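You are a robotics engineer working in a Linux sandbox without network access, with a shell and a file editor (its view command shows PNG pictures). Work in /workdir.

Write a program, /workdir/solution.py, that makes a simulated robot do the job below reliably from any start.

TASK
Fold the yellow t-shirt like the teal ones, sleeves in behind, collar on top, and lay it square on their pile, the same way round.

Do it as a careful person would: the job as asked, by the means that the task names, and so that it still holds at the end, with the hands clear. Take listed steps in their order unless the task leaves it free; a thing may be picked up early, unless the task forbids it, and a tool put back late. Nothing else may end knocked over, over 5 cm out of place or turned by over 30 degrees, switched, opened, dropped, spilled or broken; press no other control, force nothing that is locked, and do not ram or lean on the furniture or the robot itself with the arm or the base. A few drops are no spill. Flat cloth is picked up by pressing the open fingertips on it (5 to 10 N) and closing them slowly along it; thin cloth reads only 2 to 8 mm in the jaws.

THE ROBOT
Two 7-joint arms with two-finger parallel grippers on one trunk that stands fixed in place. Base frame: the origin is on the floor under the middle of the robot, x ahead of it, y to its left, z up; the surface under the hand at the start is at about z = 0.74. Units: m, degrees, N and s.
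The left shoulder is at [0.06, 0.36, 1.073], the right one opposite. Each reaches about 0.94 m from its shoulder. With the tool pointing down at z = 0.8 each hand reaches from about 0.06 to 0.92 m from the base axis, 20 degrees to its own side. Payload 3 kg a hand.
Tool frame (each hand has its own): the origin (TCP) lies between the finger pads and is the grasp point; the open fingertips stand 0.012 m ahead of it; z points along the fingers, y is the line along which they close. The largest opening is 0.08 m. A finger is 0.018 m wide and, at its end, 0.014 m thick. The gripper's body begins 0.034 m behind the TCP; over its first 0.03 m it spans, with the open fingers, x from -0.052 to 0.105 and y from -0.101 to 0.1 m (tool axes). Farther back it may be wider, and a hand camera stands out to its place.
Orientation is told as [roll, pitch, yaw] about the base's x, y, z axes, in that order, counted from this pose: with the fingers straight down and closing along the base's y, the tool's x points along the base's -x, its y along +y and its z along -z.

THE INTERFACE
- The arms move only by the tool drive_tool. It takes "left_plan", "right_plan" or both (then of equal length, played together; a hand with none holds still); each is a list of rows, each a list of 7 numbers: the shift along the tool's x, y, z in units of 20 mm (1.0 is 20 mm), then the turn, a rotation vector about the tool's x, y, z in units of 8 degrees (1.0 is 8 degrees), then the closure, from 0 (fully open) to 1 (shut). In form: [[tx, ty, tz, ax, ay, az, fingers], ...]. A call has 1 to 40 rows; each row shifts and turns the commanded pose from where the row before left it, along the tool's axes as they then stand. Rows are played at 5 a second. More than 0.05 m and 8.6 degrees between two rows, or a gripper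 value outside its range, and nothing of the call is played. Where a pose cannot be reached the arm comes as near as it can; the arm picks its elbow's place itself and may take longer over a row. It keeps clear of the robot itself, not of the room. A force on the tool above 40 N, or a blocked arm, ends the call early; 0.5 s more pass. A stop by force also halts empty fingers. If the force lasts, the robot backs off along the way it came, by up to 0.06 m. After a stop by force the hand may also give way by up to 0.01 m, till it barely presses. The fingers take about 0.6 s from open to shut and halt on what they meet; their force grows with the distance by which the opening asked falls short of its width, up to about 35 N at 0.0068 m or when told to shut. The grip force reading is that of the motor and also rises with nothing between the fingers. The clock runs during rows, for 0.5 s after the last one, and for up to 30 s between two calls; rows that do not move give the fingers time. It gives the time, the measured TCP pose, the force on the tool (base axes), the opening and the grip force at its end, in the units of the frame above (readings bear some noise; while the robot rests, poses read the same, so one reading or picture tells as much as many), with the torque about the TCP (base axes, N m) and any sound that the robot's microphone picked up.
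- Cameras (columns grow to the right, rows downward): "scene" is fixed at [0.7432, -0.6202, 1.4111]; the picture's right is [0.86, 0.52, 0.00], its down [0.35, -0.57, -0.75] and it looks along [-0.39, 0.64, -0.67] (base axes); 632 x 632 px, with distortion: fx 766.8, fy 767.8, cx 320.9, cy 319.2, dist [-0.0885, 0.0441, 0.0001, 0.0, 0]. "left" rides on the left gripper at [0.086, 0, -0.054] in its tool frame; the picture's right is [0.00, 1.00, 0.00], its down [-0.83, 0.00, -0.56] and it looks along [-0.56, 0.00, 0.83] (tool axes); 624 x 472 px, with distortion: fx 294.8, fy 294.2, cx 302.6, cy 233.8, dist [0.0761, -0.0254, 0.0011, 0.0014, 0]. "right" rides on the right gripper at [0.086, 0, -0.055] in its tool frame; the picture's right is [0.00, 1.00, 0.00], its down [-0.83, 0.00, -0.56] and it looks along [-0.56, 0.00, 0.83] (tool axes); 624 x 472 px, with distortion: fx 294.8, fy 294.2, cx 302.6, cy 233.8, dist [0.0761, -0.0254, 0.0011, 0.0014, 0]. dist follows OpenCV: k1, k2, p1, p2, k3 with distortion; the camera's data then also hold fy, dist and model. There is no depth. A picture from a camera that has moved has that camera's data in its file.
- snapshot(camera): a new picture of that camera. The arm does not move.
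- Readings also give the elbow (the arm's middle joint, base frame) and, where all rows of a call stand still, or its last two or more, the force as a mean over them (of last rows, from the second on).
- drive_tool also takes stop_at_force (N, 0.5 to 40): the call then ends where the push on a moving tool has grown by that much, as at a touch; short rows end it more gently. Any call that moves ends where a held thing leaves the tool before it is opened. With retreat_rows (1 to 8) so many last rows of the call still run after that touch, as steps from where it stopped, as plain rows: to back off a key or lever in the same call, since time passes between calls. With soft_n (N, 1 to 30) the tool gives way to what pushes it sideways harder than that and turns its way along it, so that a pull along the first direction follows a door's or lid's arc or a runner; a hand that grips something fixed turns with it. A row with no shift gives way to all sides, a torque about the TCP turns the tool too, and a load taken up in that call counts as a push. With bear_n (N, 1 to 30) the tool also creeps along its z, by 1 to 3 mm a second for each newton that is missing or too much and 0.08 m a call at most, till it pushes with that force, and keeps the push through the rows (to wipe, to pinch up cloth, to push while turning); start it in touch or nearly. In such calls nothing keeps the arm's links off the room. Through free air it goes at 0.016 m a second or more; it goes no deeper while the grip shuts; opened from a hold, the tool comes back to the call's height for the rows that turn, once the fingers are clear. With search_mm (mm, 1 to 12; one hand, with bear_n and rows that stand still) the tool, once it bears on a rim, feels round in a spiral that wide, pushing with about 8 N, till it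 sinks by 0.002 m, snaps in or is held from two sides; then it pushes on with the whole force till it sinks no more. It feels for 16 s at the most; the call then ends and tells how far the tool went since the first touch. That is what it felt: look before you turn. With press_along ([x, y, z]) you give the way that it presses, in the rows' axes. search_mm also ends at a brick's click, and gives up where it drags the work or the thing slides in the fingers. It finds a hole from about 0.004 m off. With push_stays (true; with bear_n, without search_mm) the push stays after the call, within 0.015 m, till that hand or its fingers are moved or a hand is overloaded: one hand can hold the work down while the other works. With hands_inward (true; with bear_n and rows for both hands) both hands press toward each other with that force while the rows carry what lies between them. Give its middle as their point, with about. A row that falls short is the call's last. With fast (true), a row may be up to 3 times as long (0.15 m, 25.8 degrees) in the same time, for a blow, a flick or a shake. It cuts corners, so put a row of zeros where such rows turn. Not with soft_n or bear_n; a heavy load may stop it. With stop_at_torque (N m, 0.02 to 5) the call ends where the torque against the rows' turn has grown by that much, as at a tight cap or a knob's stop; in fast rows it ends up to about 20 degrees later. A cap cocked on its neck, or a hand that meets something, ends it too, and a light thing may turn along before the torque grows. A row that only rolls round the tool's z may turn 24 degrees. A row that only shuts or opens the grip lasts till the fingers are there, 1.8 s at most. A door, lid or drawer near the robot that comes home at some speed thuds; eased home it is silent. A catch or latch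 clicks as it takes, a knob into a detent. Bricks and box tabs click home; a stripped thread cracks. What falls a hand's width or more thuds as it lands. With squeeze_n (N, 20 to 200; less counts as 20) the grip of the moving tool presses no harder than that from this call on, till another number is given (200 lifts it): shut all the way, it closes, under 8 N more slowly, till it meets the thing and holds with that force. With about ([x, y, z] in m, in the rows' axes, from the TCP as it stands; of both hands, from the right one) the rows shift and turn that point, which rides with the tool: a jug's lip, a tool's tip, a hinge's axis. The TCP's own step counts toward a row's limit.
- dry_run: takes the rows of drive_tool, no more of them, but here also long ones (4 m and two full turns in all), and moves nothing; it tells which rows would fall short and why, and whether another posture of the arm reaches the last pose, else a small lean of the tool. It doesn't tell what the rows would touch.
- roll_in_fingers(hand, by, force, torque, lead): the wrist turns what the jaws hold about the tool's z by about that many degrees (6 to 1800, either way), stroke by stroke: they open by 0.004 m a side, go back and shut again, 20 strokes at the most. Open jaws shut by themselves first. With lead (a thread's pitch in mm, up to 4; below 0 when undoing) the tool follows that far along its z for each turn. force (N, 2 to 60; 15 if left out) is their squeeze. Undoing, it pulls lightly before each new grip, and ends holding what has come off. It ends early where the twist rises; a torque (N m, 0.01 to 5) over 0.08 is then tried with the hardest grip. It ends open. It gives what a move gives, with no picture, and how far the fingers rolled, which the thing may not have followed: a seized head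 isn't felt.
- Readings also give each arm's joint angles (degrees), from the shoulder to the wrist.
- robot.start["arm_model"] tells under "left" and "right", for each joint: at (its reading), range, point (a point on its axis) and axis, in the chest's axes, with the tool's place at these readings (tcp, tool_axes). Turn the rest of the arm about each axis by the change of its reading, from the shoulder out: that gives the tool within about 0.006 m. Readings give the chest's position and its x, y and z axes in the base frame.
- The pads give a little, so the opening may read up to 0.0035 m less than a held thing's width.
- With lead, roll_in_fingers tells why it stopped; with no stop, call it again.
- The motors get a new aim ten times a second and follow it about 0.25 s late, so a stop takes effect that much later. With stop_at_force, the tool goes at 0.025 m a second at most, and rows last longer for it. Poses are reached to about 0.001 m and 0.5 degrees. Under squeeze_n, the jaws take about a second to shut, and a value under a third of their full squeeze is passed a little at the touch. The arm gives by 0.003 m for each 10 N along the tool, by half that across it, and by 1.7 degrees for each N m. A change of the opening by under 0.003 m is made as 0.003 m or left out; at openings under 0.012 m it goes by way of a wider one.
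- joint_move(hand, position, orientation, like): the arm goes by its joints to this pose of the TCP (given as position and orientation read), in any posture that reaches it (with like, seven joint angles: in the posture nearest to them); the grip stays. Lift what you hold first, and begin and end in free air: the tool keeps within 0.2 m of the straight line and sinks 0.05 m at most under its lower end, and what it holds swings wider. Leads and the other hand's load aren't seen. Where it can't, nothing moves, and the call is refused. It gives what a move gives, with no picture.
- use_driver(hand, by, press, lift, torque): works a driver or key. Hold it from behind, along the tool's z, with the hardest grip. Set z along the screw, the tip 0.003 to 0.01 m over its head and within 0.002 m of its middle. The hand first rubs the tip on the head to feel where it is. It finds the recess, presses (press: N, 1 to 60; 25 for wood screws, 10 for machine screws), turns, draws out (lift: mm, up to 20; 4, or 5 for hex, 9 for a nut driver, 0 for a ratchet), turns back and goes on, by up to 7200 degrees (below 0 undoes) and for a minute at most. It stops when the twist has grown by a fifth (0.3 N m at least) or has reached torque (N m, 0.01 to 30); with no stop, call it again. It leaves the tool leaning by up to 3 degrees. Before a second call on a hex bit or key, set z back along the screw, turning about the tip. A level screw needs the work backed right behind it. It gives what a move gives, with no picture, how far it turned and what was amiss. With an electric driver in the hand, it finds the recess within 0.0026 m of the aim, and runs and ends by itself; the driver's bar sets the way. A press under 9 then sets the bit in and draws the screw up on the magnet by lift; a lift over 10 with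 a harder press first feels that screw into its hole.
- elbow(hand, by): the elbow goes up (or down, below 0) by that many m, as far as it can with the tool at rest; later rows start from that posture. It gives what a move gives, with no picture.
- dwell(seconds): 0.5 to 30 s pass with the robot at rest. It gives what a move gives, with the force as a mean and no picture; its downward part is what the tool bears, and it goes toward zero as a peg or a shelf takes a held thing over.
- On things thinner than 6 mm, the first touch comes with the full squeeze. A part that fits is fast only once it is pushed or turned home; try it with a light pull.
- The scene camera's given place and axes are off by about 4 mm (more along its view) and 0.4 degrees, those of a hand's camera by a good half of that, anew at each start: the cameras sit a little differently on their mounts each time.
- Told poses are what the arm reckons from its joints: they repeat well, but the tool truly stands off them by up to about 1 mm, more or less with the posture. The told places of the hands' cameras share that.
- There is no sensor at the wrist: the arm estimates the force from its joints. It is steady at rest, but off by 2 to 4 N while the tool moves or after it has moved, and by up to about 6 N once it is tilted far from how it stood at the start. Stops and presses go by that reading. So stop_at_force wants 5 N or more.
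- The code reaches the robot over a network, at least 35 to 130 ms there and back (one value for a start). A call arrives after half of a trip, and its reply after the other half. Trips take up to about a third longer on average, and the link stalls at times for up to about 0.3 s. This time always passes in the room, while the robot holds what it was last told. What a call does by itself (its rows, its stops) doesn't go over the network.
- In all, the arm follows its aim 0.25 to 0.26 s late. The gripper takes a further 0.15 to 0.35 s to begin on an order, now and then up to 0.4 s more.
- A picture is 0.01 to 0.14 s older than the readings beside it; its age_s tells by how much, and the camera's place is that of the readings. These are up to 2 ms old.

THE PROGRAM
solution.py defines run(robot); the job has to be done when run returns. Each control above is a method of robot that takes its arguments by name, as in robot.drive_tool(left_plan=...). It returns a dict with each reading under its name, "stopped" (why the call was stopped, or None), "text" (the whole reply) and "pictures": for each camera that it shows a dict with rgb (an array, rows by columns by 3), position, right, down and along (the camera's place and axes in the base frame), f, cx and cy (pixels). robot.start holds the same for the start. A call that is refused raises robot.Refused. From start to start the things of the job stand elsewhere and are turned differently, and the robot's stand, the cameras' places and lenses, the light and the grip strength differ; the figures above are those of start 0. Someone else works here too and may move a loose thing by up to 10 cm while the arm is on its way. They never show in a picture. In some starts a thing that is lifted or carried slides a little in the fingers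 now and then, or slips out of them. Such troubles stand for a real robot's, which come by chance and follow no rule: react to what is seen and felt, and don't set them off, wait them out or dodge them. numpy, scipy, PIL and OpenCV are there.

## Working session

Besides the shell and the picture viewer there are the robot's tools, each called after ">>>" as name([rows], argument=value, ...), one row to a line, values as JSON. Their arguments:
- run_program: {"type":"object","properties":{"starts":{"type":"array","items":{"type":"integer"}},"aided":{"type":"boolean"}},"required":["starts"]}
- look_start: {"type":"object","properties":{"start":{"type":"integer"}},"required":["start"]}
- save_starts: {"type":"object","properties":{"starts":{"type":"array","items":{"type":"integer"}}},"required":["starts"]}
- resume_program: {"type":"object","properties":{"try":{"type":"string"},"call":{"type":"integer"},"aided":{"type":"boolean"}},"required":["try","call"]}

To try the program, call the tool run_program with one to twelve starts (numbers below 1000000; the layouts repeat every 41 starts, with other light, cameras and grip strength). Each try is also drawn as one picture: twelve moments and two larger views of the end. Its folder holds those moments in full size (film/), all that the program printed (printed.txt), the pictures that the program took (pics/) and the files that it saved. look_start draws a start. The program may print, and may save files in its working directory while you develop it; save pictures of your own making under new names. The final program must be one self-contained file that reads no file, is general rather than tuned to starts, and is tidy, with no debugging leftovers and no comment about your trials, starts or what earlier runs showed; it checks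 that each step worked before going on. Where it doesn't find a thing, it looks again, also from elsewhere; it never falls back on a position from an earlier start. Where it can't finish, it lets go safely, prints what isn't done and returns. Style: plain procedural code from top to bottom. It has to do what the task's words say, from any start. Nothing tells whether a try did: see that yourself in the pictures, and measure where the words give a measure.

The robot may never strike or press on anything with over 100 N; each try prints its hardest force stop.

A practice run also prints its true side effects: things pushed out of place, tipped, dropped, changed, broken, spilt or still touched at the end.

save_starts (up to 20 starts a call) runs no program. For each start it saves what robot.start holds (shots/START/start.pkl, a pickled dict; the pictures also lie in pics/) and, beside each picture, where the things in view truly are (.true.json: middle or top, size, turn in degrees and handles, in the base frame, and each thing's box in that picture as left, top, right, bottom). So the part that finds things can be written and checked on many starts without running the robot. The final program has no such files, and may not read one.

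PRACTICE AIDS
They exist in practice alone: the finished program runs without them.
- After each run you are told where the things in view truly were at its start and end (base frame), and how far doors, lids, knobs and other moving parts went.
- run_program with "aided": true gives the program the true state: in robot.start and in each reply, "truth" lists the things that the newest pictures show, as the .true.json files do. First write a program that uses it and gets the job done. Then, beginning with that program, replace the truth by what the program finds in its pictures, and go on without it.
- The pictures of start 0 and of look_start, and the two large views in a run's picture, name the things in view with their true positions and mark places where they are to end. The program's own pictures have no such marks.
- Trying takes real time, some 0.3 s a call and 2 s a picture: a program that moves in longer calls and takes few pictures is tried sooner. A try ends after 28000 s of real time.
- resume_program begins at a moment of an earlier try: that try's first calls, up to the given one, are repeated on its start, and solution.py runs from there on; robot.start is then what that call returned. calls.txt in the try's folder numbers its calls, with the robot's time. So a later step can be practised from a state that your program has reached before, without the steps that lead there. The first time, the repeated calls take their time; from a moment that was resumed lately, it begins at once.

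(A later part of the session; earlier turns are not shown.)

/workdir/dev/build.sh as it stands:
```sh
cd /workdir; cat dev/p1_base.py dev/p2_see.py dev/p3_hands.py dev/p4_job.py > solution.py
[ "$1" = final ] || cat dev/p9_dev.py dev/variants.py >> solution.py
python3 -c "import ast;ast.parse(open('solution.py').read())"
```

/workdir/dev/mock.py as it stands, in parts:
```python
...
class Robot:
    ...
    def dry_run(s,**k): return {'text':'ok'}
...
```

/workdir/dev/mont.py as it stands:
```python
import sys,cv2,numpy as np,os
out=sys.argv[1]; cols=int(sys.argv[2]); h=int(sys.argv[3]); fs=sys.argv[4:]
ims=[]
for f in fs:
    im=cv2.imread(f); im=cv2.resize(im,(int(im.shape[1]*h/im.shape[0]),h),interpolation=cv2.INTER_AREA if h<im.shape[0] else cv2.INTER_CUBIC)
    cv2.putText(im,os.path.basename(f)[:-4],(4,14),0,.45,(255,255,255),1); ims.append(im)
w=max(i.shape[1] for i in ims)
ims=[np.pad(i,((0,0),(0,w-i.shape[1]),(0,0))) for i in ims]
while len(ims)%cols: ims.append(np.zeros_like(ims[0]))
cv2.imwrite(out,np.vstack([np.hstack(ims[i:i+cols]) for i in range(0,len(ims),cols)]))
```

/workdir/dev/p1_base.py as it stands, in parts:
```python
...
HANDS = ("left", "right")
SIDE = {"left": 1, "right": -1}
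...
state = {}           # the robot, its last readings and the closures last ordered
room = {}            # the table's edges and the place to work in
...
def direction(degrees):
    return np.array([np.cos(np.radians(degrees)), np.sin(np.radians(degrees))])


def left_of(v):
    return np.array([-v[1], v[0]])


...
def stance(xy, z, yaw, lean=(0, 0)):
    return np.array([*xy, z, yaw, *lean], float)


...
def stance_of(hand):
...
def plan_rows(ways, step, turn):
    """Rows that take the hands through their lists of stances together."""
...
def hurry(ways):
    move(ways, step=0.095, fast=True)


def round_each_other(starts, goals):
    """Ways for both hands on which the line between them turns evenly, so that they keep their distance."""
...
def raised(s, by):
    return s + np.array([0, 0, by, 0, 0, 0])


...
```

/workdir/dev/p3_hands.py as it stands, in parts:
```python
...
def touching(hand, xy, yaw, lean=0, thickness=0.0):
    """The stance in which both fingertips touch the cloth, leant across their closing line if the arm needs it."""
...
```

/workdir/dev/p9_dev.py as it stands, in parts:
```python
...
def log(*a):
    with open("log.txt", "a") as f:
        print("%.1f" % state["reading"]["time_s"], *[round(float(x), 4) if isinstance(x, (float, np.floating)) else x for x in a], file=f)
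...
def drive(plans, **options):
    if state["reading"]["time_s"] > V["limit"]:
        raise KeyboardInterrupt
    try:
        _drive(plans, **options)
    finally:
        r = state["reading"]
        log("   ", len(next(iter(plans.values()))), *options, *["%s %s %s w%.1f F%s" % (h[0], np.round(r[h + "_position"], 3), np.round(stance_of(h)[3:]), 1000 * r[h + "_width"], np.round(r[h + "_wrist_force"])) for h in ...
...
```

View /workdir/dev/o.png

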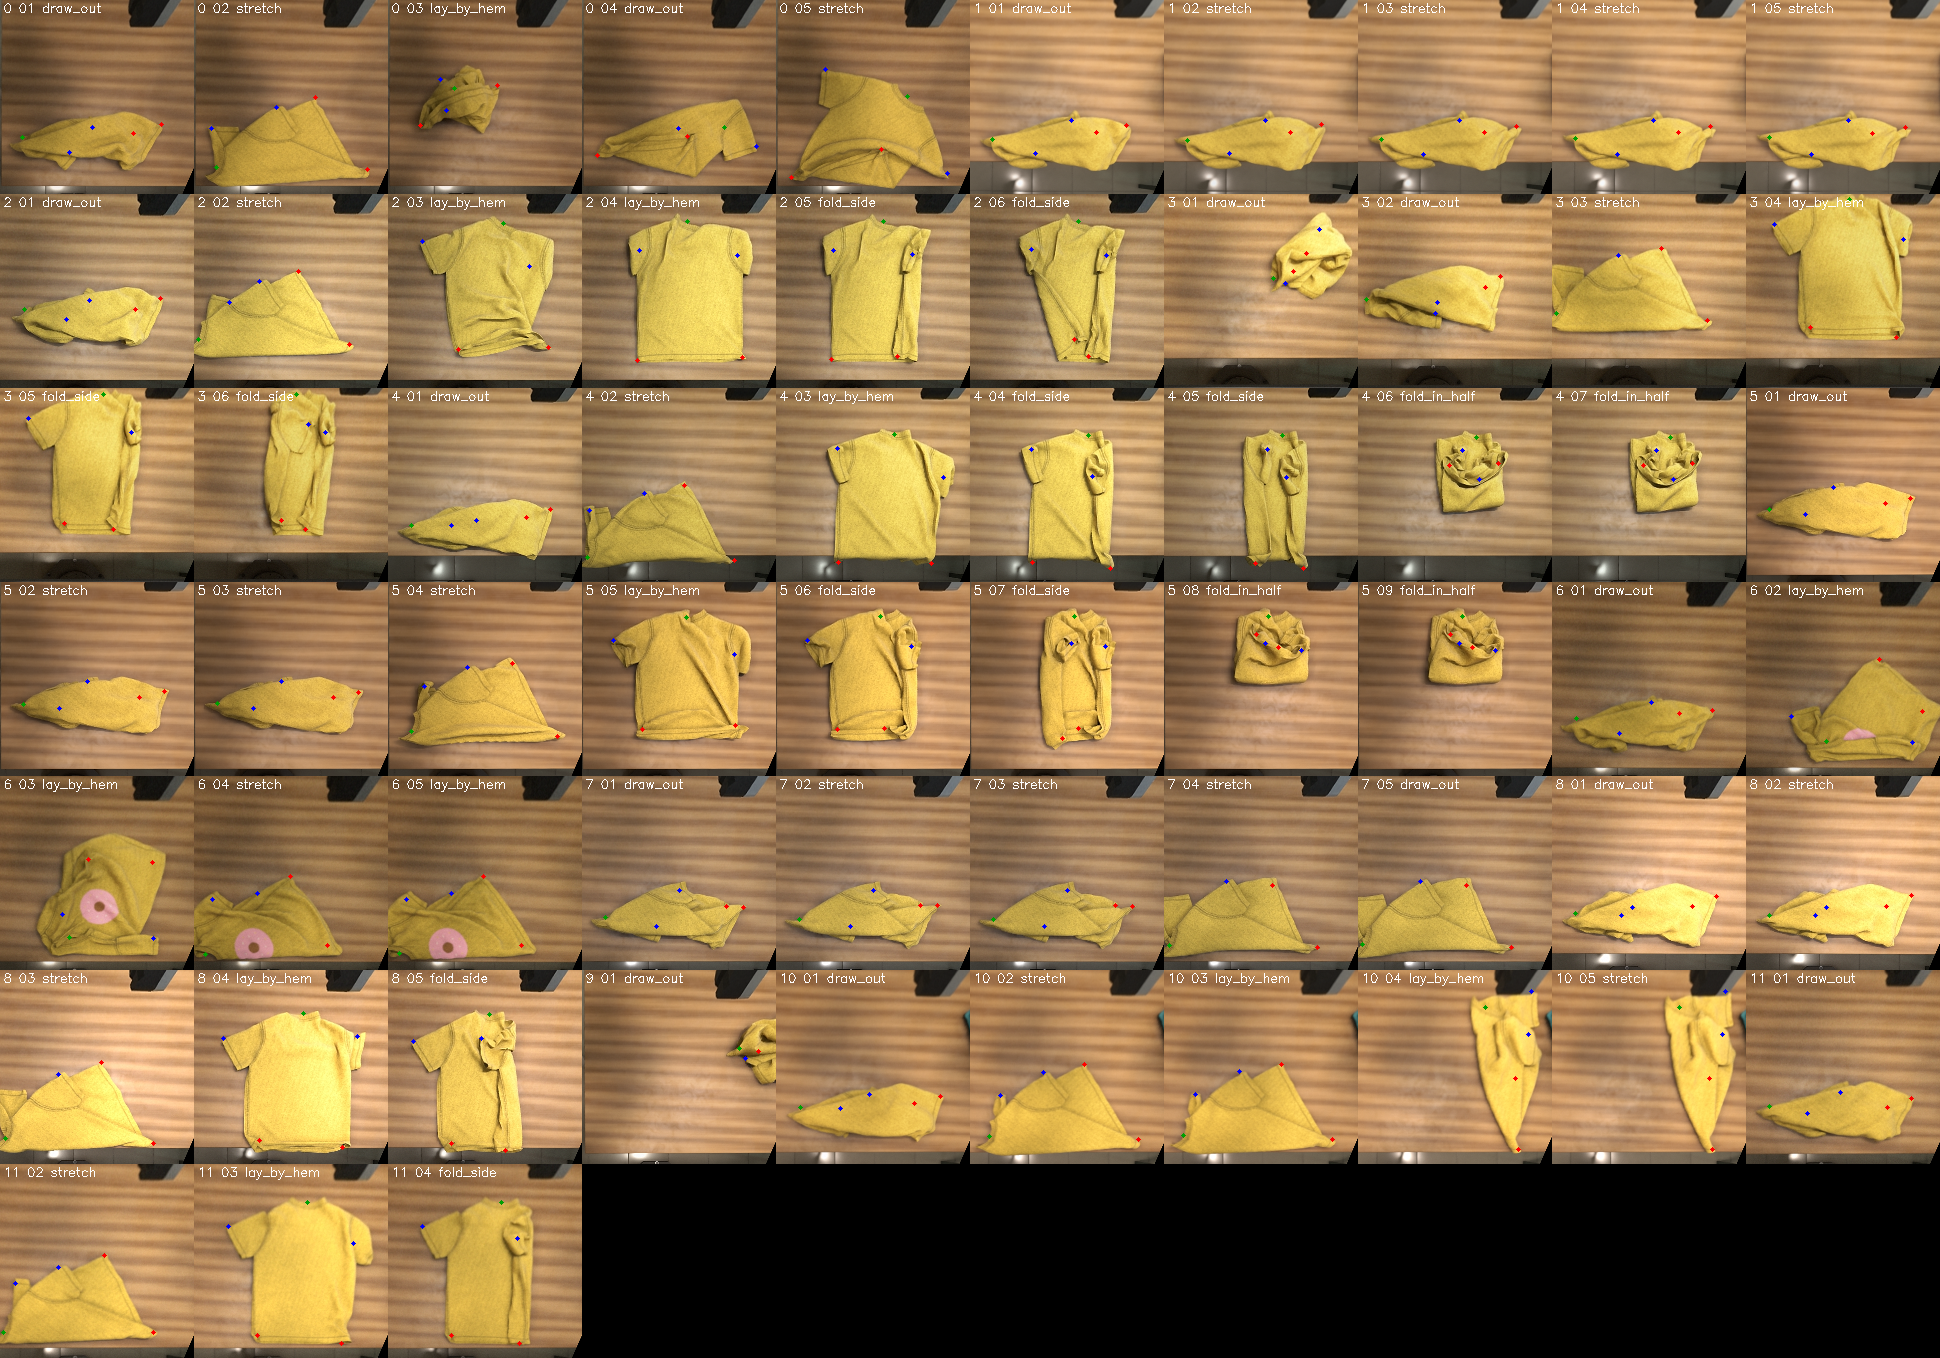

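```bash
cd /workdir; sed -n '/lay_by_hem/,$p' runs/009_start4/log.txt | cut -c1-230; grep -B2 -A1 -m1 passed runs/009_start1/log.txt | cut -c1-200; tail -12 runs/009_start9/log.txt | cut -c1-200; tail -4 runs/009_start2/log.txt | cut -c1-250;  python3 dev/stages.py 009 3,4,5,8,11 -5: 0.0016 5; ls runs/009_start4/pics | grep png | tail -22 | tr '\n' ' '
```

```text
42.8 == lay_by_hem
46.4     8 fast l [0.598 0.022 0.76 ] [-104.   -0.    0.] w29.8 F[-0.  0.  2.] r [ 0.391 -0.102  0.76 ] [-14.   0.  -0.] w29.5 F[0. 2. 1.] 
49.8     14 bear_n l [0.585 0.026 0.755] [-104.    0.    0.] w3.4 F[ 1. -1.  7.] r [ 0.395 -0.087  0.757] [-14.   0.   0.] w3.8 F[-1. -0.  7.] 
53.8     16 l [0.61  0.108 1.196] [-90.   2.  -1.] w3.2 F[ 1. -1.  0.] r [ 0.609 -0.104  1.197] [90.  3.  1.] w2.2 F[ 0.  0. -1.] 
56.1     1 stop_at_force l [0.609 0.146 1.2  ] [-90.   3.  -1.] w3.4 F[-0. -4.  2.] r [ 0.608 -0.146  1.199] [90.  3.  1.] w2.2 F[-1.  4. -1.] 
63.8     31 l [0.392 0.142 0.767] [-135.    0.    0.] w2.9 F[-0. -1.  0.] r [ 0.389 -0.144  0.767] [135.   0.  -0.] w2.2 F[ 0.  1. -0.] 
66.0     3 l [0.391 0.143 0.816] [-135.    0.    0.] w34.9 F[-0. -1.  2.] r [ 0.39  -0.143  0.817] [135.  -0.  -0.] w35.1 F[-1.  0. -1.] 
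68.8     8 fast l [0.474 0.169 1.17 ] [-0. -8. -0.] w79.9 F[-0. -0. -1.] r [ 0.474 -0.171  1.17 ] [-0. -8. -0.] w79.9 F[-0.  1. -0.] 
68.8 LOOK 3 (0.769, 0.78)
68.8 flat 0.0057 0.0163 0.0782 False []
68.8 == fold_side
68.8 edge right 0.33 0.194
68.8 edge left 0.0744 0.1477
71.8     8 fast r [ 0.675 -0.193  0.759] [ 0. -0.  0.] w29.8 F[ 0. -0.  1.] l [ 0.418 -0.147  0.76 ] [-0. -0.  0.] w29.5 F[-1.  1.  1.] 
75.1     14 bear_n r [ 0.676 -0.178  0.755] [ 0. -0.  0.] w3.6 F[ 1. -2.  7.] l [ 0.418 -0.132  0.754] [ 0. -0. -0.] w5.6 F[-1. -2.  8.] 
77.8     10 r [ 0.675 -0.018  0.763] [ 0. -0.  0.] w2.2 F[-1.  0.  1.] l [ 0.42  -0.045  0.765] [-0. -0.  0.] w5.5 F[0. 0. 2.] 
84.1     3 r [ 0.675 -0.018  0.813] [ 0. -0.  0.] w35.3 F[-1.  1. -1.] l [ 0.421 -0.044  0.814] [-0. -0.  0.] w35.6 F[-0.  1.  1.] 
86.9     7 fast l [0.474 0.171 1.171] [-0. -8.  0.] w79.5 F[ 0. -0.  1.] r [ 0.476 -0.17   1.17 ] [ 0. -8. -0.] w79.7 F[-0.  1.  0.] 
86.9 LOOK 4 (0.779, 0.62)
86.9 == fold_side
86.9 edge left 0.33 0.1691
86.9 edge right 0.0814 0.1592
90.5     8 fast l [0.676 0.153 0.76 ] [1. 0. 0.] w30.0 F[-1.  1.  2.] r [0.428 0.141 0.761] [ 1.  0. -0.] w30.2 F[0. 1. 0.] 
93.9     14 bear_n l [0.676 0.139 0.757] [1. 0. 0.] w4.8 F[0. 4. 7.] r [0.428 0.128 0.755] [1. 0. 0.] w4.6 F[-0.  3.  7.] 
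96.6     10 l [0.676 0.028 0.764] [1. 0. 0.] w4.6 F[0. 0. 2.] r [0.428 0.013 0.763] [ 1.  0. -0.] w2.2 F[0. 1. 2.] 
98.5     3 l [0.676 0.028 0.814] [1. 0. 0.] w34.6 F[-2. -0.  1.] r [0.428 0.012 0.813] [ 1.  0. -0.] w35.1 F[ 1.  2. -0.] 
100.8     7 fast l [0.475 0.172 1.169] [ 0. -7. -0.] w79.9 F[0. 0. 1.] r [ 0.474 -0.171  1.169] [-0. -8.  0.] w79.9 F[-1. -0. -1.] 
100.8 LOOK 5 (0.779, 0.48)
100.8 == fold_in_half
100.8 strip {'middle': array([ 0.578, -0.01 ]), 'up': array([1.   , 0.015]), 'length': np.float64(0.3870186984542964), 'width': np.float64(0.1818129455242155)}
103.3     7 fast l [0.382 0.051 0.765] [-89.  -0. -12.] w30.2 F[-2. -1.  1.] r [ 0.378 -0.083  0.766] [91. -0. 12.] w30.0 F[-0.  1.  0.] 
106.6     14 bear_n l [0.397 0.049 0.759] [-89.  -0. -12.] w2.4 F[-4.  0.  8.] r [ 0.393 -0.08   0.756] [91. -0. 12.] w2.9 F[-4.  0.  6.] 
110.2     11 l [0.687 0.054 0.774] [-89.  -0. -12.] w2.4 F[ 0. -0.  0.] r [ 0.7   -0.079  0.774] [91. -1. 12.] w2.9 F[-1. -1.  0.] 
112.1     3 l [0.688 0.064 0.823] [-89.  -0. -12.] w35.4 F[ 1. -1.  1.] r [ 0.699 -0.09   0.823] [91. -1. 12.] w34.9 F[ 1.  0. -0.] 
113.9     6 fast l [0.476 0.171 1.17 ] [ 0. -8. -0.] w79.7 F[ 0. -0.  0.] r [ 0.474 -0.169  1.169] [-1. -7.  0.] w79.9 F[ 1.  1. -2.] 
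113.9 LOOK 6 (0.811, 0.28)
116.5     4 fast l [0.381 0.501 1.121] [-0. -0.  0.] w79.7 F[-0. -0. -1.] r [ 0.6   -0.372  1.05 ] [  0. -16.  -0.] w79.9 F[ 0.  0. -1.] 
119.1     5 fast l [0.473 0.172 1.171] [-0. -8. -0.] w79.7 F[ 0. -0.  1.] r [ 0.473 -0.17   1.17 ] [ 0. -8.  0.] w79.9 F[-0.  1. -1.] 
119.1 LOOK 7 (0.811, 0.28)
119.1 == lay_on_pile
119.1 packet {'middle': array([ 0.655, -0.01 ]), 'up': array([0.995, 0.097]), 'length': np.float64(0.22947205931623937), 'width': np.float64(0.18749787875536766)} pile {'middle': array([ 0.624, -0.371]), 'up': array([0.988, 0.156]
121.0     4 fast l [0.379 0.5   1.119] [ 0.  0. -0.] w79.7 F[1. 0. 0.] 
123.8     7 fast r [ 0.557 -0.023  0.768] [95.  0. -0.] w39.9 F[ 0. -0.  1.] 
127.6     16 bear_n r [ 0.577 -0.02   0.758] [96.  0. -0.] w7.1 F[-3.  0.  8.] 
134.5     30 r [ 0.767 -0.35   1.028] [-81.  -0.  -0.] w4.5 F[ 0.  1. -2.] 
138.6     16 r [ 0.544 -0.382  0.81 ] [-81.   0.  -0.] w4.6 F[2. 0. 2.] 
140.8     3 r [ 0.544 -0.383  0.859] [-81.  -0.   0.] w50.4 F[ 0. -0. -1.] 
143.2     5 fast l [0.381 0.498 1.119] [-0.  0. -0.] w79.7 F[-0.  1.  1.] r [ 0.603 -0.37   1.05 ] [ -0. -15.  -0.] w50.4 F[ 1.  0. -0.] 
143.2 END {'hem': ('bis', 0.025, 0.03), 'side': (0.006, 0.03), 'half': (0.006, 0.03), 'pack': (0.015, 0.04), 'arch': 0.7, 'sidelean': 0, 'over': 0.03, 'rounds': 6, 'limit': 170, 'stroke': 0}
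23.1 == stretch
26.2     9 fast l [0.505 0.278 0.762] [-97.  -0.   0.] w40.0 F[-0.  1.  0.] r [ 0.536 -0.12   0.761] [128.  -0.   0.] w40.0 F[1. 1. 0.] 
28.4     7 bear_n l [0.506 0.278 0.752] [-97.  -0.   0.] w3.7 F[ 0. -0.  1.] r [ 0.537 -0.12   0.755] [128.   0.   0.] w20.0 F[0. 2. 2.] stopped in row 7 (left hand): the force on the tool passed its 
28.4 trouble stopped in row 7 (left hand): the force on the tool passed its limit at 40 N (the readings are from after the stop); the commanded pose is now the measured one
11.5 trouble stopped in row 7 (left hand): the force on the tool passed its limit at 40 N (the readings are from after the stop); the commanded pose is now the measured one
14.6     3 l [ 0.653 -0.141  0.802] [-66.   0.   0.] w34.8 F[ 0.  0. -0.] r [ 0.38  -0.498  1.171] [0. 0. 0.] w34.8 F[ 1. -1.  1.] 
17.7     8 fast l [0.474 0.172 1.17 ] [-0. -8. -0.] w79.8 F[ 2. -3.  1.] r [ 0.475 -0.17   1.169] [-0. -8.  0.] w79.8 F[ 0. -0.  0.] 
17.7 LOOK 1 (0.812, 0.24)
17.7 flat 0.0576 0.2206 9.4938 False []
17.7 == draw_out
19.6     4 fast r [ 0.38 -0.5   1.12] [0. 0. 1.] w79.8 F[0. 2. 0.] 
21.9     8 fast l [ 0.657 -0.135  0.764] [-66.  -0.   0.] w44.7 F[1. 0. 0.] 
24.0     7 bear_n l [ 0.658 -0.135  0.753] [-66.  -0.   0.] w5.7 F[-2. -0.  2.] stopped in row 7 (left hand): the force on the tool passed its limit at 40 N (the readings are from after the stop); the
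24.0 trouble stopped in row 7 (left hand): the force on the tool passed its limit at 40 N (the readings are from after the stop); the commanded pose is now the measured one
24.6     3 l [ 0.658 -0.135  0.752] [-66.  -0.   0.] w35.1 F[1. 0. 2.] r [ 0.38 -0.5   1.12] [0. 0. 0.] w35.7 F[-0.  0. -0.] stopped in row 1 (left hand): the force on the tool passed its limit at 40 
24.6 END {'hem': ('perp', 0.018, 0.03), 'side': (0.02, 0.03), 'half': (0.02, 0.03), 'pack': (0.028, 0.04), 'arch': 0.7, 'sidelean': 0, 'over': 0.03, 'rounds': 6, 'limit': 170, 'stroke': 0.04}
124.1 == fold_in_half
124.1 strip {'middle': array([0.519, 0.021]), 'up': array([ 0.997, -0.08 ]), 'length': np.float64(0.42481757283362315), 'width': np.float64(0.2618879364686826)}
128.1     7 fast l [0.325 0.056 0.768] [-94.  -1. -12.] w22.5 F[-1.  0.  1.] r [ 0.312 -0.078  0.766] [86.  1. 12.] w21.5 F[-1. -1. -2.] stopped in row 7 (right hand): the arm was blocked; the commanded pose is now the measured one
128.1 END {'hem': ('straddle', 0.03, 0.03), 'side': (0.015, 0.022), 'half': (0.015, 0.022), 'pack': (0.015, 0.04), 'arch': 0.7, 'sidelean': 0, 'over': 0.03, 'rounds': 6, 'limit': 170, 'stroke': 0}
072_left.png 073_right.png 081_scene.png 082_left.png 083_right.png 087_left.png 088_right.png 096_scene.png 097_left.png 098_right.png 102_left.png 103_right.png 107_right.png 110_left.png 111_right.png 121_scene.png 122_left.png 123_right.png 126_scene.png 127_left.png 128_right.png 132_right.png 
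```

View /workdir/runs/009_start4/film.png

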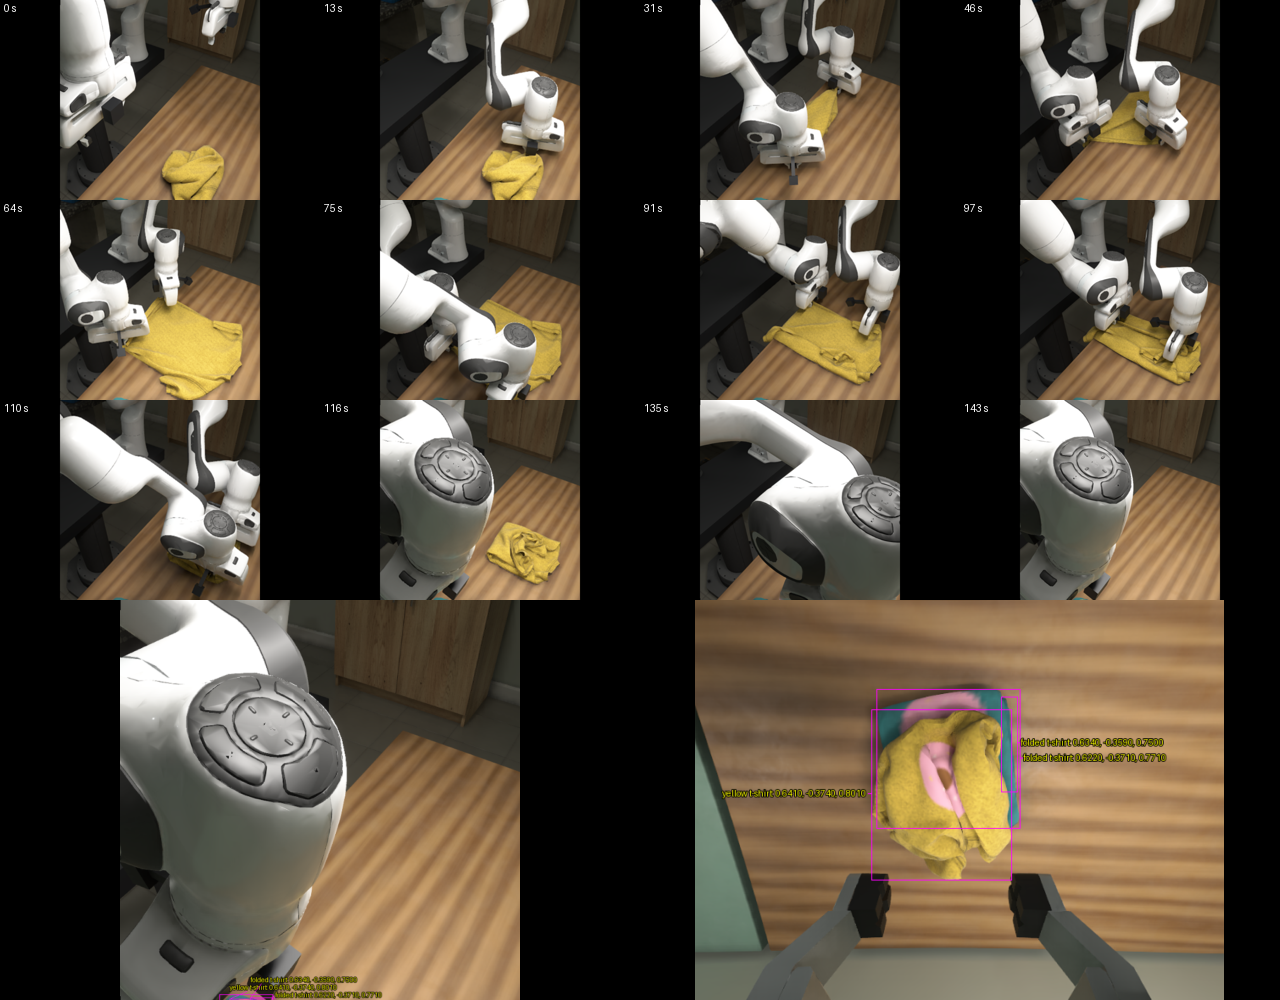

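View /workdir/dev/o.png

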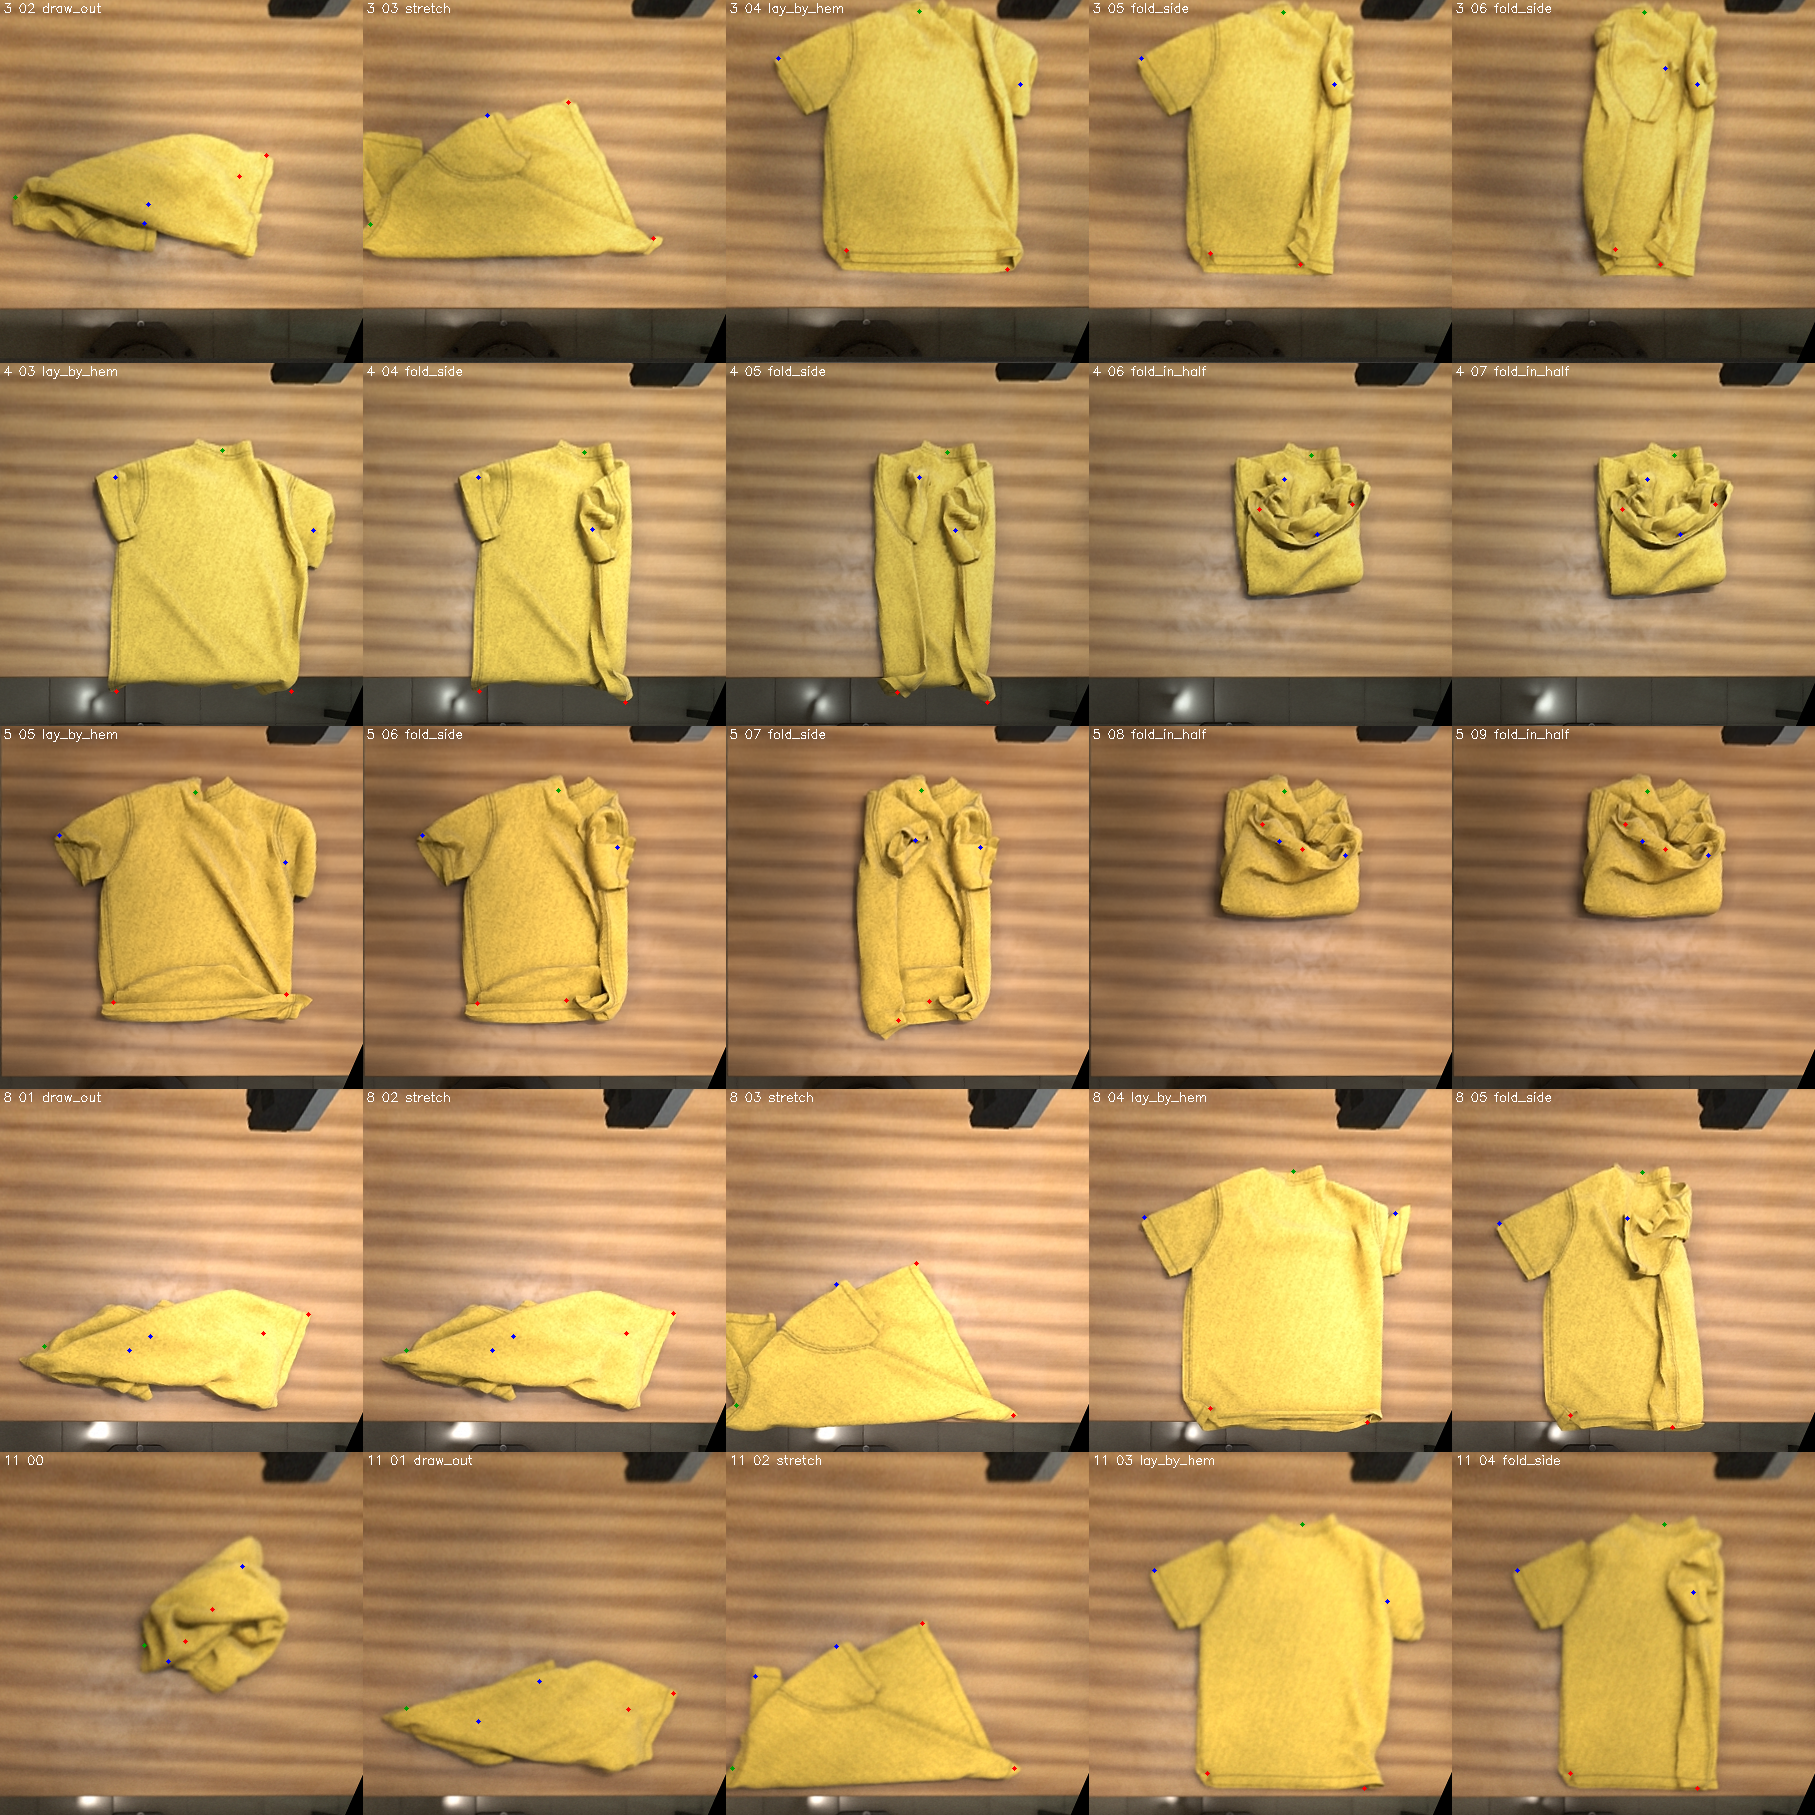

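```bash
cd /workdir; python3 dev/mont.py dev/o2.png 4 380 $(ls runs/009_start4/pics/*right.png | tail -3) runs/009_start4/film/07*  $(ls runs/009_start5/pics/*scene.png | tail -2) $(ls runs/009_start5/pics/*right.png | tail -2)
```

```text
(no output)
```

View /workdir/dev/o2.png

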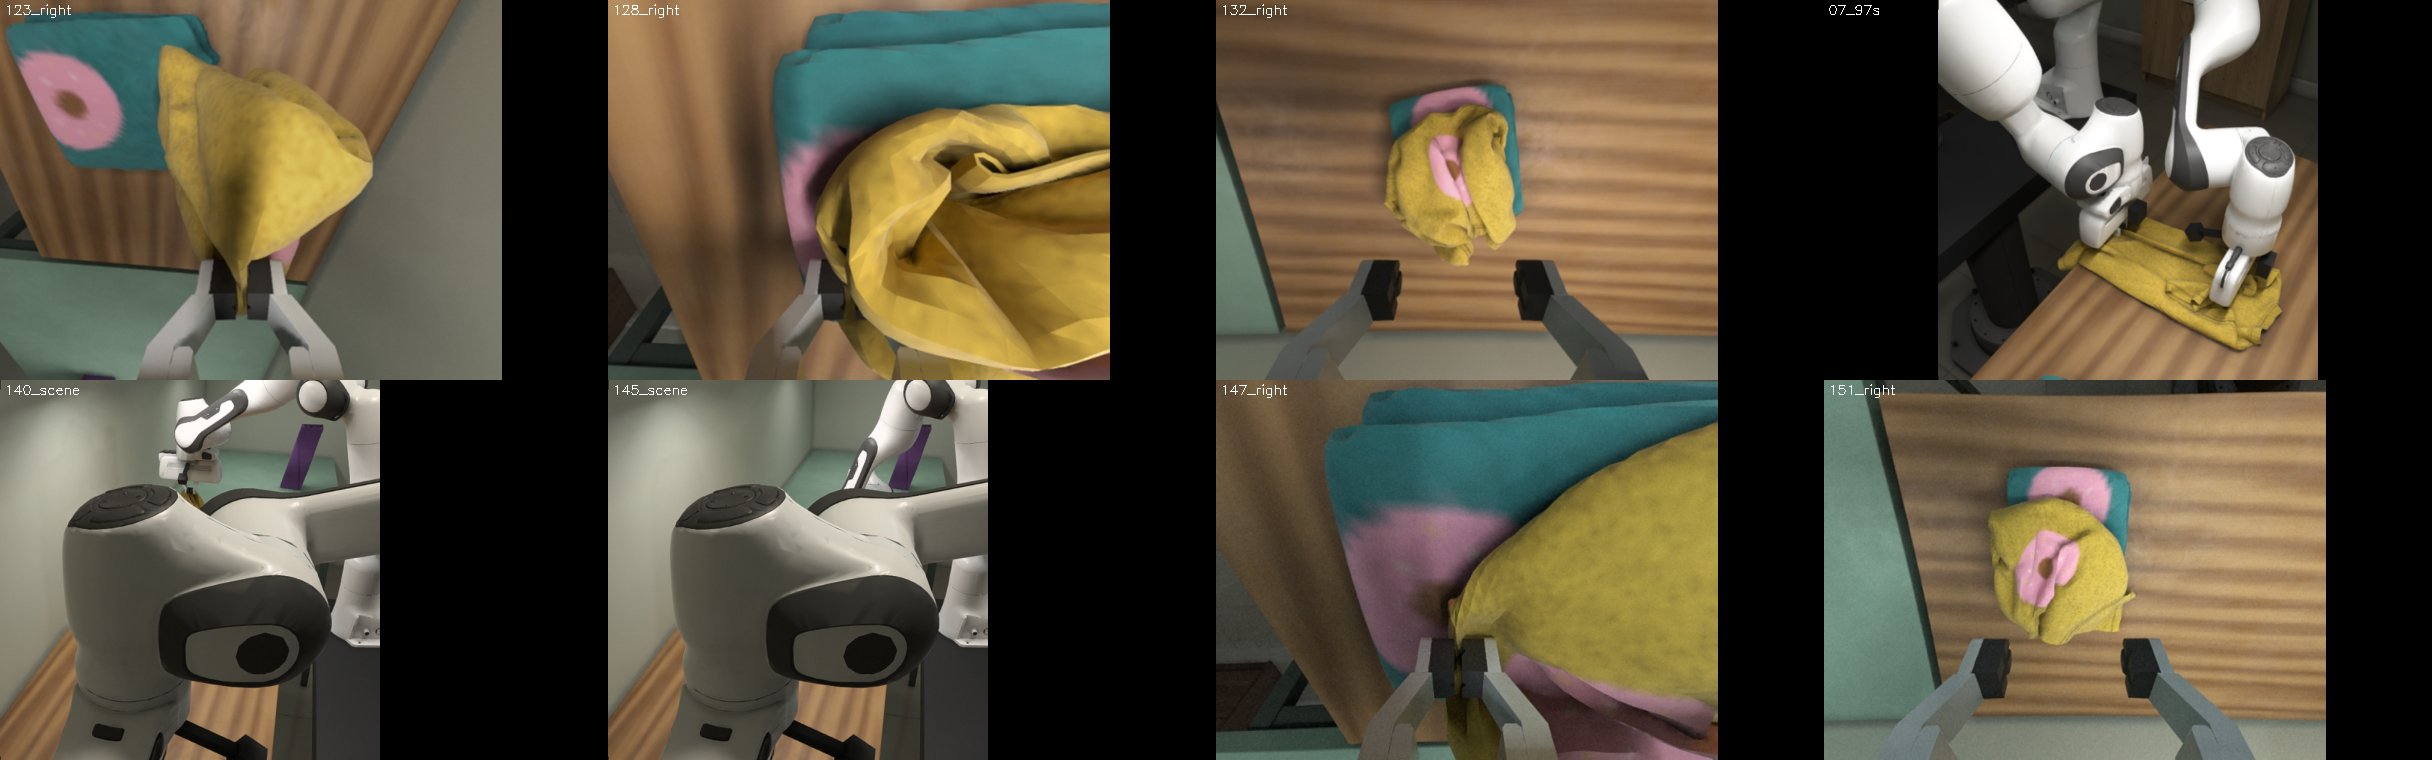

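```bash
cd /workdir; tail -3 runs/006_start10/calls.txt | cut -c1-150; tail -3 runs/006_start6/calls.txt | cut -c1-150; ls runs | tail -16 | tr '\n' ' '
cat > dev/variants.py <<'E'
def verdict(goals):
    above={h:raised(s,.08) for h,s in goals.items()}
    ways=round_each_other({h:stance_of(h) for h in HANDS},above)
    plans=plan_rows({h:ways[h]+[goals[h]] for h in HANDS},0.095,20)
    t=state["robot"].dry_run(**{h+"_plan":r for h,r in plans.items()})["text"]
    if "fall short" not in t: return "ok"
    log(t)
    return "ARM" if "other arm" in t else "far"
def run(robot):
    state.update(robot=robot, reading=robot.start, closure={hand: 0.0 for hand in HANDS})
    room.update(far=1.2,near=0.4,middle=0)
    hurry({h:stance((0.5,0.17*SIDE[h]),1.15,0,(-8,0)) for h in HANDS})
    for side in (1,-1):
        f,n=HANDS[::side]
        for xn,xf in((.33,.70),(.37,.735),(.41,.775),(.47,.80),(.47,.835)):
            out=[]
            for y in (0,.05,.095,.15,.2):
                r=[]
                for lean in (0,18):
                    try: r.append(verdict({f:touching(f,np.array([xf,y*side]),0),n:touching(n,np.array([xn,y*side]),0,lean)}))
                    except RuntimeError: r.append("--")
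                out.append("/".join(r))
            print(f,xn,xf,*out)
    for x in (.33,.45,.55,.66):
        print("pair",x,*["/".join(verdict({h:touching(h,np.array([x,hw*SIDE[h]]),-90*SIDE[h],lean) for h in HANDS}) for lean in (0,12)) for hw in (.055,.065,.08)])
    for x,y in((.36,-.3),(.45,-.3),(.5,-.25),(.36,-.4),(.3,-.35)):
        print("lay",x,y,*[verdict({h:stance(np.array([x,y])+.08*SIDE[h]*left_of(direction(hd)),.81,hd-90*SIDE[h],12*direction(hd-90*SIDE[h])) for h in HANDS}) for hd in (-34,-15,0,15,34)])
E
sh dev/build.sh
```

```text
39 66.0 s drive_tool
40 66.1 s snapshot
41 66.1 s snapshot
39 65.0 s drive_tool
40 65.1 s snapshot
41 65.2 s snapshot
006_start8 006_start9 007_start4 008_start4 009_start0 009_start1 009_start10 009_start11 009_start2 009_start3 009_start4 009_start5 009_start6 009_start7 009_start8 009_start9 
```

>>> run_program(starts=[1], aided=true)

```text
start 1: the program crashed; ended at 0 s after 0 calls; force stops 0; side effects: none; picture: runs/010_start1/film.png
truly, at the start (base frame, m): yellow t-shirt middle [0.674, 0.009, 0.766], its own corners (two of the hem, then the upper outer ends) [[0.691, 0.002, 0.741], [0.661, 0.061, 0.741], [0.642, 0.099, 0.745], [0.735, -0.068, 0.741]], the middle of its top edge [0.682, 0.124, 0.741], 24% lying open; folded t-shirt middle [0.685, -0.34, 0.771], turned -89.0 degrees; folded t-shirt middle [0.695, -0.337, 0.75], turned -92.0 degrees
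truly, at the end (base frame, m): yellow t-shirt middle [0.674, 0.009, 0.766], its own corners (two of the hem, then the upper outer ends) [[0.691, 0.002, 0.741], [0.661, 0.061, 0.741], [0.642, 0.099, 0.745], [0.735, -0.068, 0.741]], the middle of its top edge [0.682, 0.124, 0.741], 24% lying open; folded t-shirt middle [0.685, -0.34, 0.771], turned -89.0 degrees; folded t-shirt middle [0.695, -0.337, 0.75], turned -92.0 degrees
Traceback (most recent call last):
  File "solution.py", line 757, in run
    hurry({h:stance((0.5,0.17*SIDE[h]),1.15,0,(-8,0)) for h in HANDS})
    ~~~~~^^^^^^^^^^^^^^^^^^^^^^^^^^^^^^^^^^^^^^^^^^^^^^^^^^^^^^^^^^^^^
  File "solution.py", line 158, in hurry
    move(ways, step=0.095, fast=True)
    ~~~~^^^^^^^^^^^^^^^^^^^^^^^^^^^^^
  File "solution.py", line 148, in move
    plans = plan_rows(ways, step, 20 if options.get("fast") else 8)
  File "solution.py", line 126, in plan_rows
    parts = int(np.ceil(max(max(np.linalg.norm(c[:3]) / step, np.linalg.norm(c[3:]) / turn, 1) for c in changes)))
                        ~~~^^^^^^^^^^^^^^^^^^^^^^^^^^^^^^^^^^^^^^^^^^^^^^^^^^^^^^^^^^^^^^^^^^^^^^^^^^^^^^^^^^^^^
  File "solution.py", line 126, in <genexpr>
    parts = int(np.ceil(max(max(np.linalg.norm(c[:3]) / step, np.linalg.norm(c[3:]) / turn, 1) for c in changes)))
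                                               ~^^^^
IndexError: invalid index to scalar variable.
```

```bash
cd /workdir; sed -i 's/hurry({h:stance((0.5,0.17\*SIDE\[h\]),1.15,0,(-8,0)) for h in HANDS})/hurry({h:[stance((0.5,0.17*SIDE[h]),1.15,0,(-8,0))] for h in HANDS})/' dev/variants.py; sh dev/build.sh; python3 dev/mock.py 1 006_start11/survey | tail -3
```

```text
lay 0.3 -0.35 ok ok ok ok ok
1.1     3 fast l [0.5  0.17 1.15] [ 0. -8. -0.] w80.0 F[0 0 0] r [ 0.5  -0.17  1.15] [ 0. -8. -0.] w80.0 F[0 0 0] 
 1.5078411102294922
```

>>> run_program(starts=[1], aided=true)

```text
start 1: the program ran to its end; ended at 12 s after 147 calls; force stops 0; side effects: none; picture: runs/011_start1/film.png
truly, at the start (base frame, m): yellow t-shirt middle [0.674, 0.009, 0.766], its own corners (two of the hem, then the upper outer ends) [[0.691, 0.002, 0.741], [0.661, 0.061, 0.741], [0.642, 0.099, 0.745], [0.735, -0.068, 0.741]], the middle of its top edge [0.682, 0.124, 0.741], 24% lying open; folded t-shirt middle [0.685, -0.34, 0.771], turned -89.0 degrees; folded t-shirt middle [0.695, -0.337, 0.75], turned -92.0 degrees
truly, at the end (base frame, m): yellow t-shirt middle [0.674, 0.009, 0.766], its own corners (two of the hem, then the upper outer ends) [[0.691, 0.002, 0.741], [0.661, 0.061, 0.741], [0.642, 0.099, 0.745], [0.735, -0.068, 0.741]], the middle of its top edge [0.682, 0.124, 0.741], 24% lying open
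left 0.33 0.7 ok/ok ok/ok ok/ok ok/ok ok/ok
left 0.37 0.735 ok/ok ok/ok ok/ok ok/ok ok/ok
left 0.41 0.775 ok/ok ok/ok ok/ok ok/ok ok/ok
left 0.47 0.8 ok/ok ok/ok ok/ok ok/ok ok/ok
left 0.47 0.835 --/-- ok/ok ok/ok ok/ok ok/ok
right 0.33 0.7 ok/ok ok/ok ok/ok ok/ok ok/ok
right 0.37 0.735 ok/ok ok/ok ok/ok ok/ok ok/ok
right 0.41 0.775 ok/ok ok/ok ok/ok ok/ok ok/ok
right 0.47 0.8 ok/ok ok/ok ok/ok ok/ok ok/ok
right 0.47 0.835 --/-- ok/ok ok/ok ok/ok ok/ok
pair 0.33 ok/ok ok/ok ok/ok
pair 0.45 ok/ok ok/ok ok/ok
pair 0.55 ok/ok ok/ok ok/ok
pair 0.66 ok/ok ok/ok ok/ok
lay 0.36 -0.3 ok ok ok ok ok
lay 0.45 -0.3 ok ok ok ok ok
lay 0.5 -0.25 ok ok ok ok ok
lay 0.36 -0.4 ok ok ok ok ok
lay 0.3 -0.35 ok ok ok ok ok
```

```bash
cd /workdir; cat > dev/variants.py <<'E'
def verdict(h,s):
    plans=plan_rows({h:[raised(s,.0)]},0.095,20)
    t=state["robot"].dry_run(**{h+"_plan":r for h,r in plans.items()})["text"]
    if "fall short" not in t: return "ok"
    log(t)
    return ("ARM" if "other arm" in t else "far")+t.split("short by ")[1][2:5]
def run(robot):
    state.update(robot=robot, reading=robot.start, closure={hand: 0.0 for hand in HANDS})
    room.update(far=1.03,near=0.4,middle=0)
    hurry({h:[stance((0.5,0.17*SIDE[h]),1.15,0,(-8,0))] for h in HANDS})
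    for side in (1,-1):
        f,n=HANDS[::side]
        hurry({f:[stance((.7,.17*side),.9,0)],n:[stance((.4,-.15*side),.85,0)]})
        for xn,xf in((.33,.70),(.41,.775),(.47,.80)):
            out=[]
            for y in (.05,.095,.125,.15,.2):
                hurry({f:[raised(touching(f,np.array([xf,y*side]),0),.04)]})
                out.append("/".join(verdict(n,raised(touching(n,np.array([xn,y*side]),0,lean),.04)) for lean in (0,18)))
            print(f,xn,xf,*out,state["reading"][f+"_elbow"])
    def pr(x,y,z,hd,hw,lean): return {h:[stance(np.array([x,y])+hw*SIDE[h]*left_of(direction(hd)),z,hd-90*SIDE[h],lean*direction(hd-90*SIDE[h]))] for h in HANDS}
    hurry({h:[stance((0.5,0.17*SIDE[h]),1.,0)] for h in HANDS})
    for a in [(.55,0,.9,0,.12,12),(.55,0,.9,0,.08,12),(.55,0,.9,0,.08,0),(.55,0,.9,0,.08,12),(.65,-.3,1.03,0,.08,12),(.42,-.3,.86,0,.08,12),(.42,-.3,.86,34,.08,12),(.42,-.3,.86,-34,.08,12),(.62,-.4,1.03,-34,.08,12),(.66,-.25,1.03,34,.08,12),(.55,0,.9,0,.08,12)]:
        try:
            drive(plan_rows(pr(*a),.048,8)); print(a,"ok",np.round(stance_of("left")[4:]))
        except RuntimeError as e: print(a,e,state["reading"]["text"][-200:]); break
E
sh dev/build.sh; python3 dev/mock.py 1 006_start11/survey 2>&1| tail -1
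```

```text
KeyError: 'left_elbow'
```

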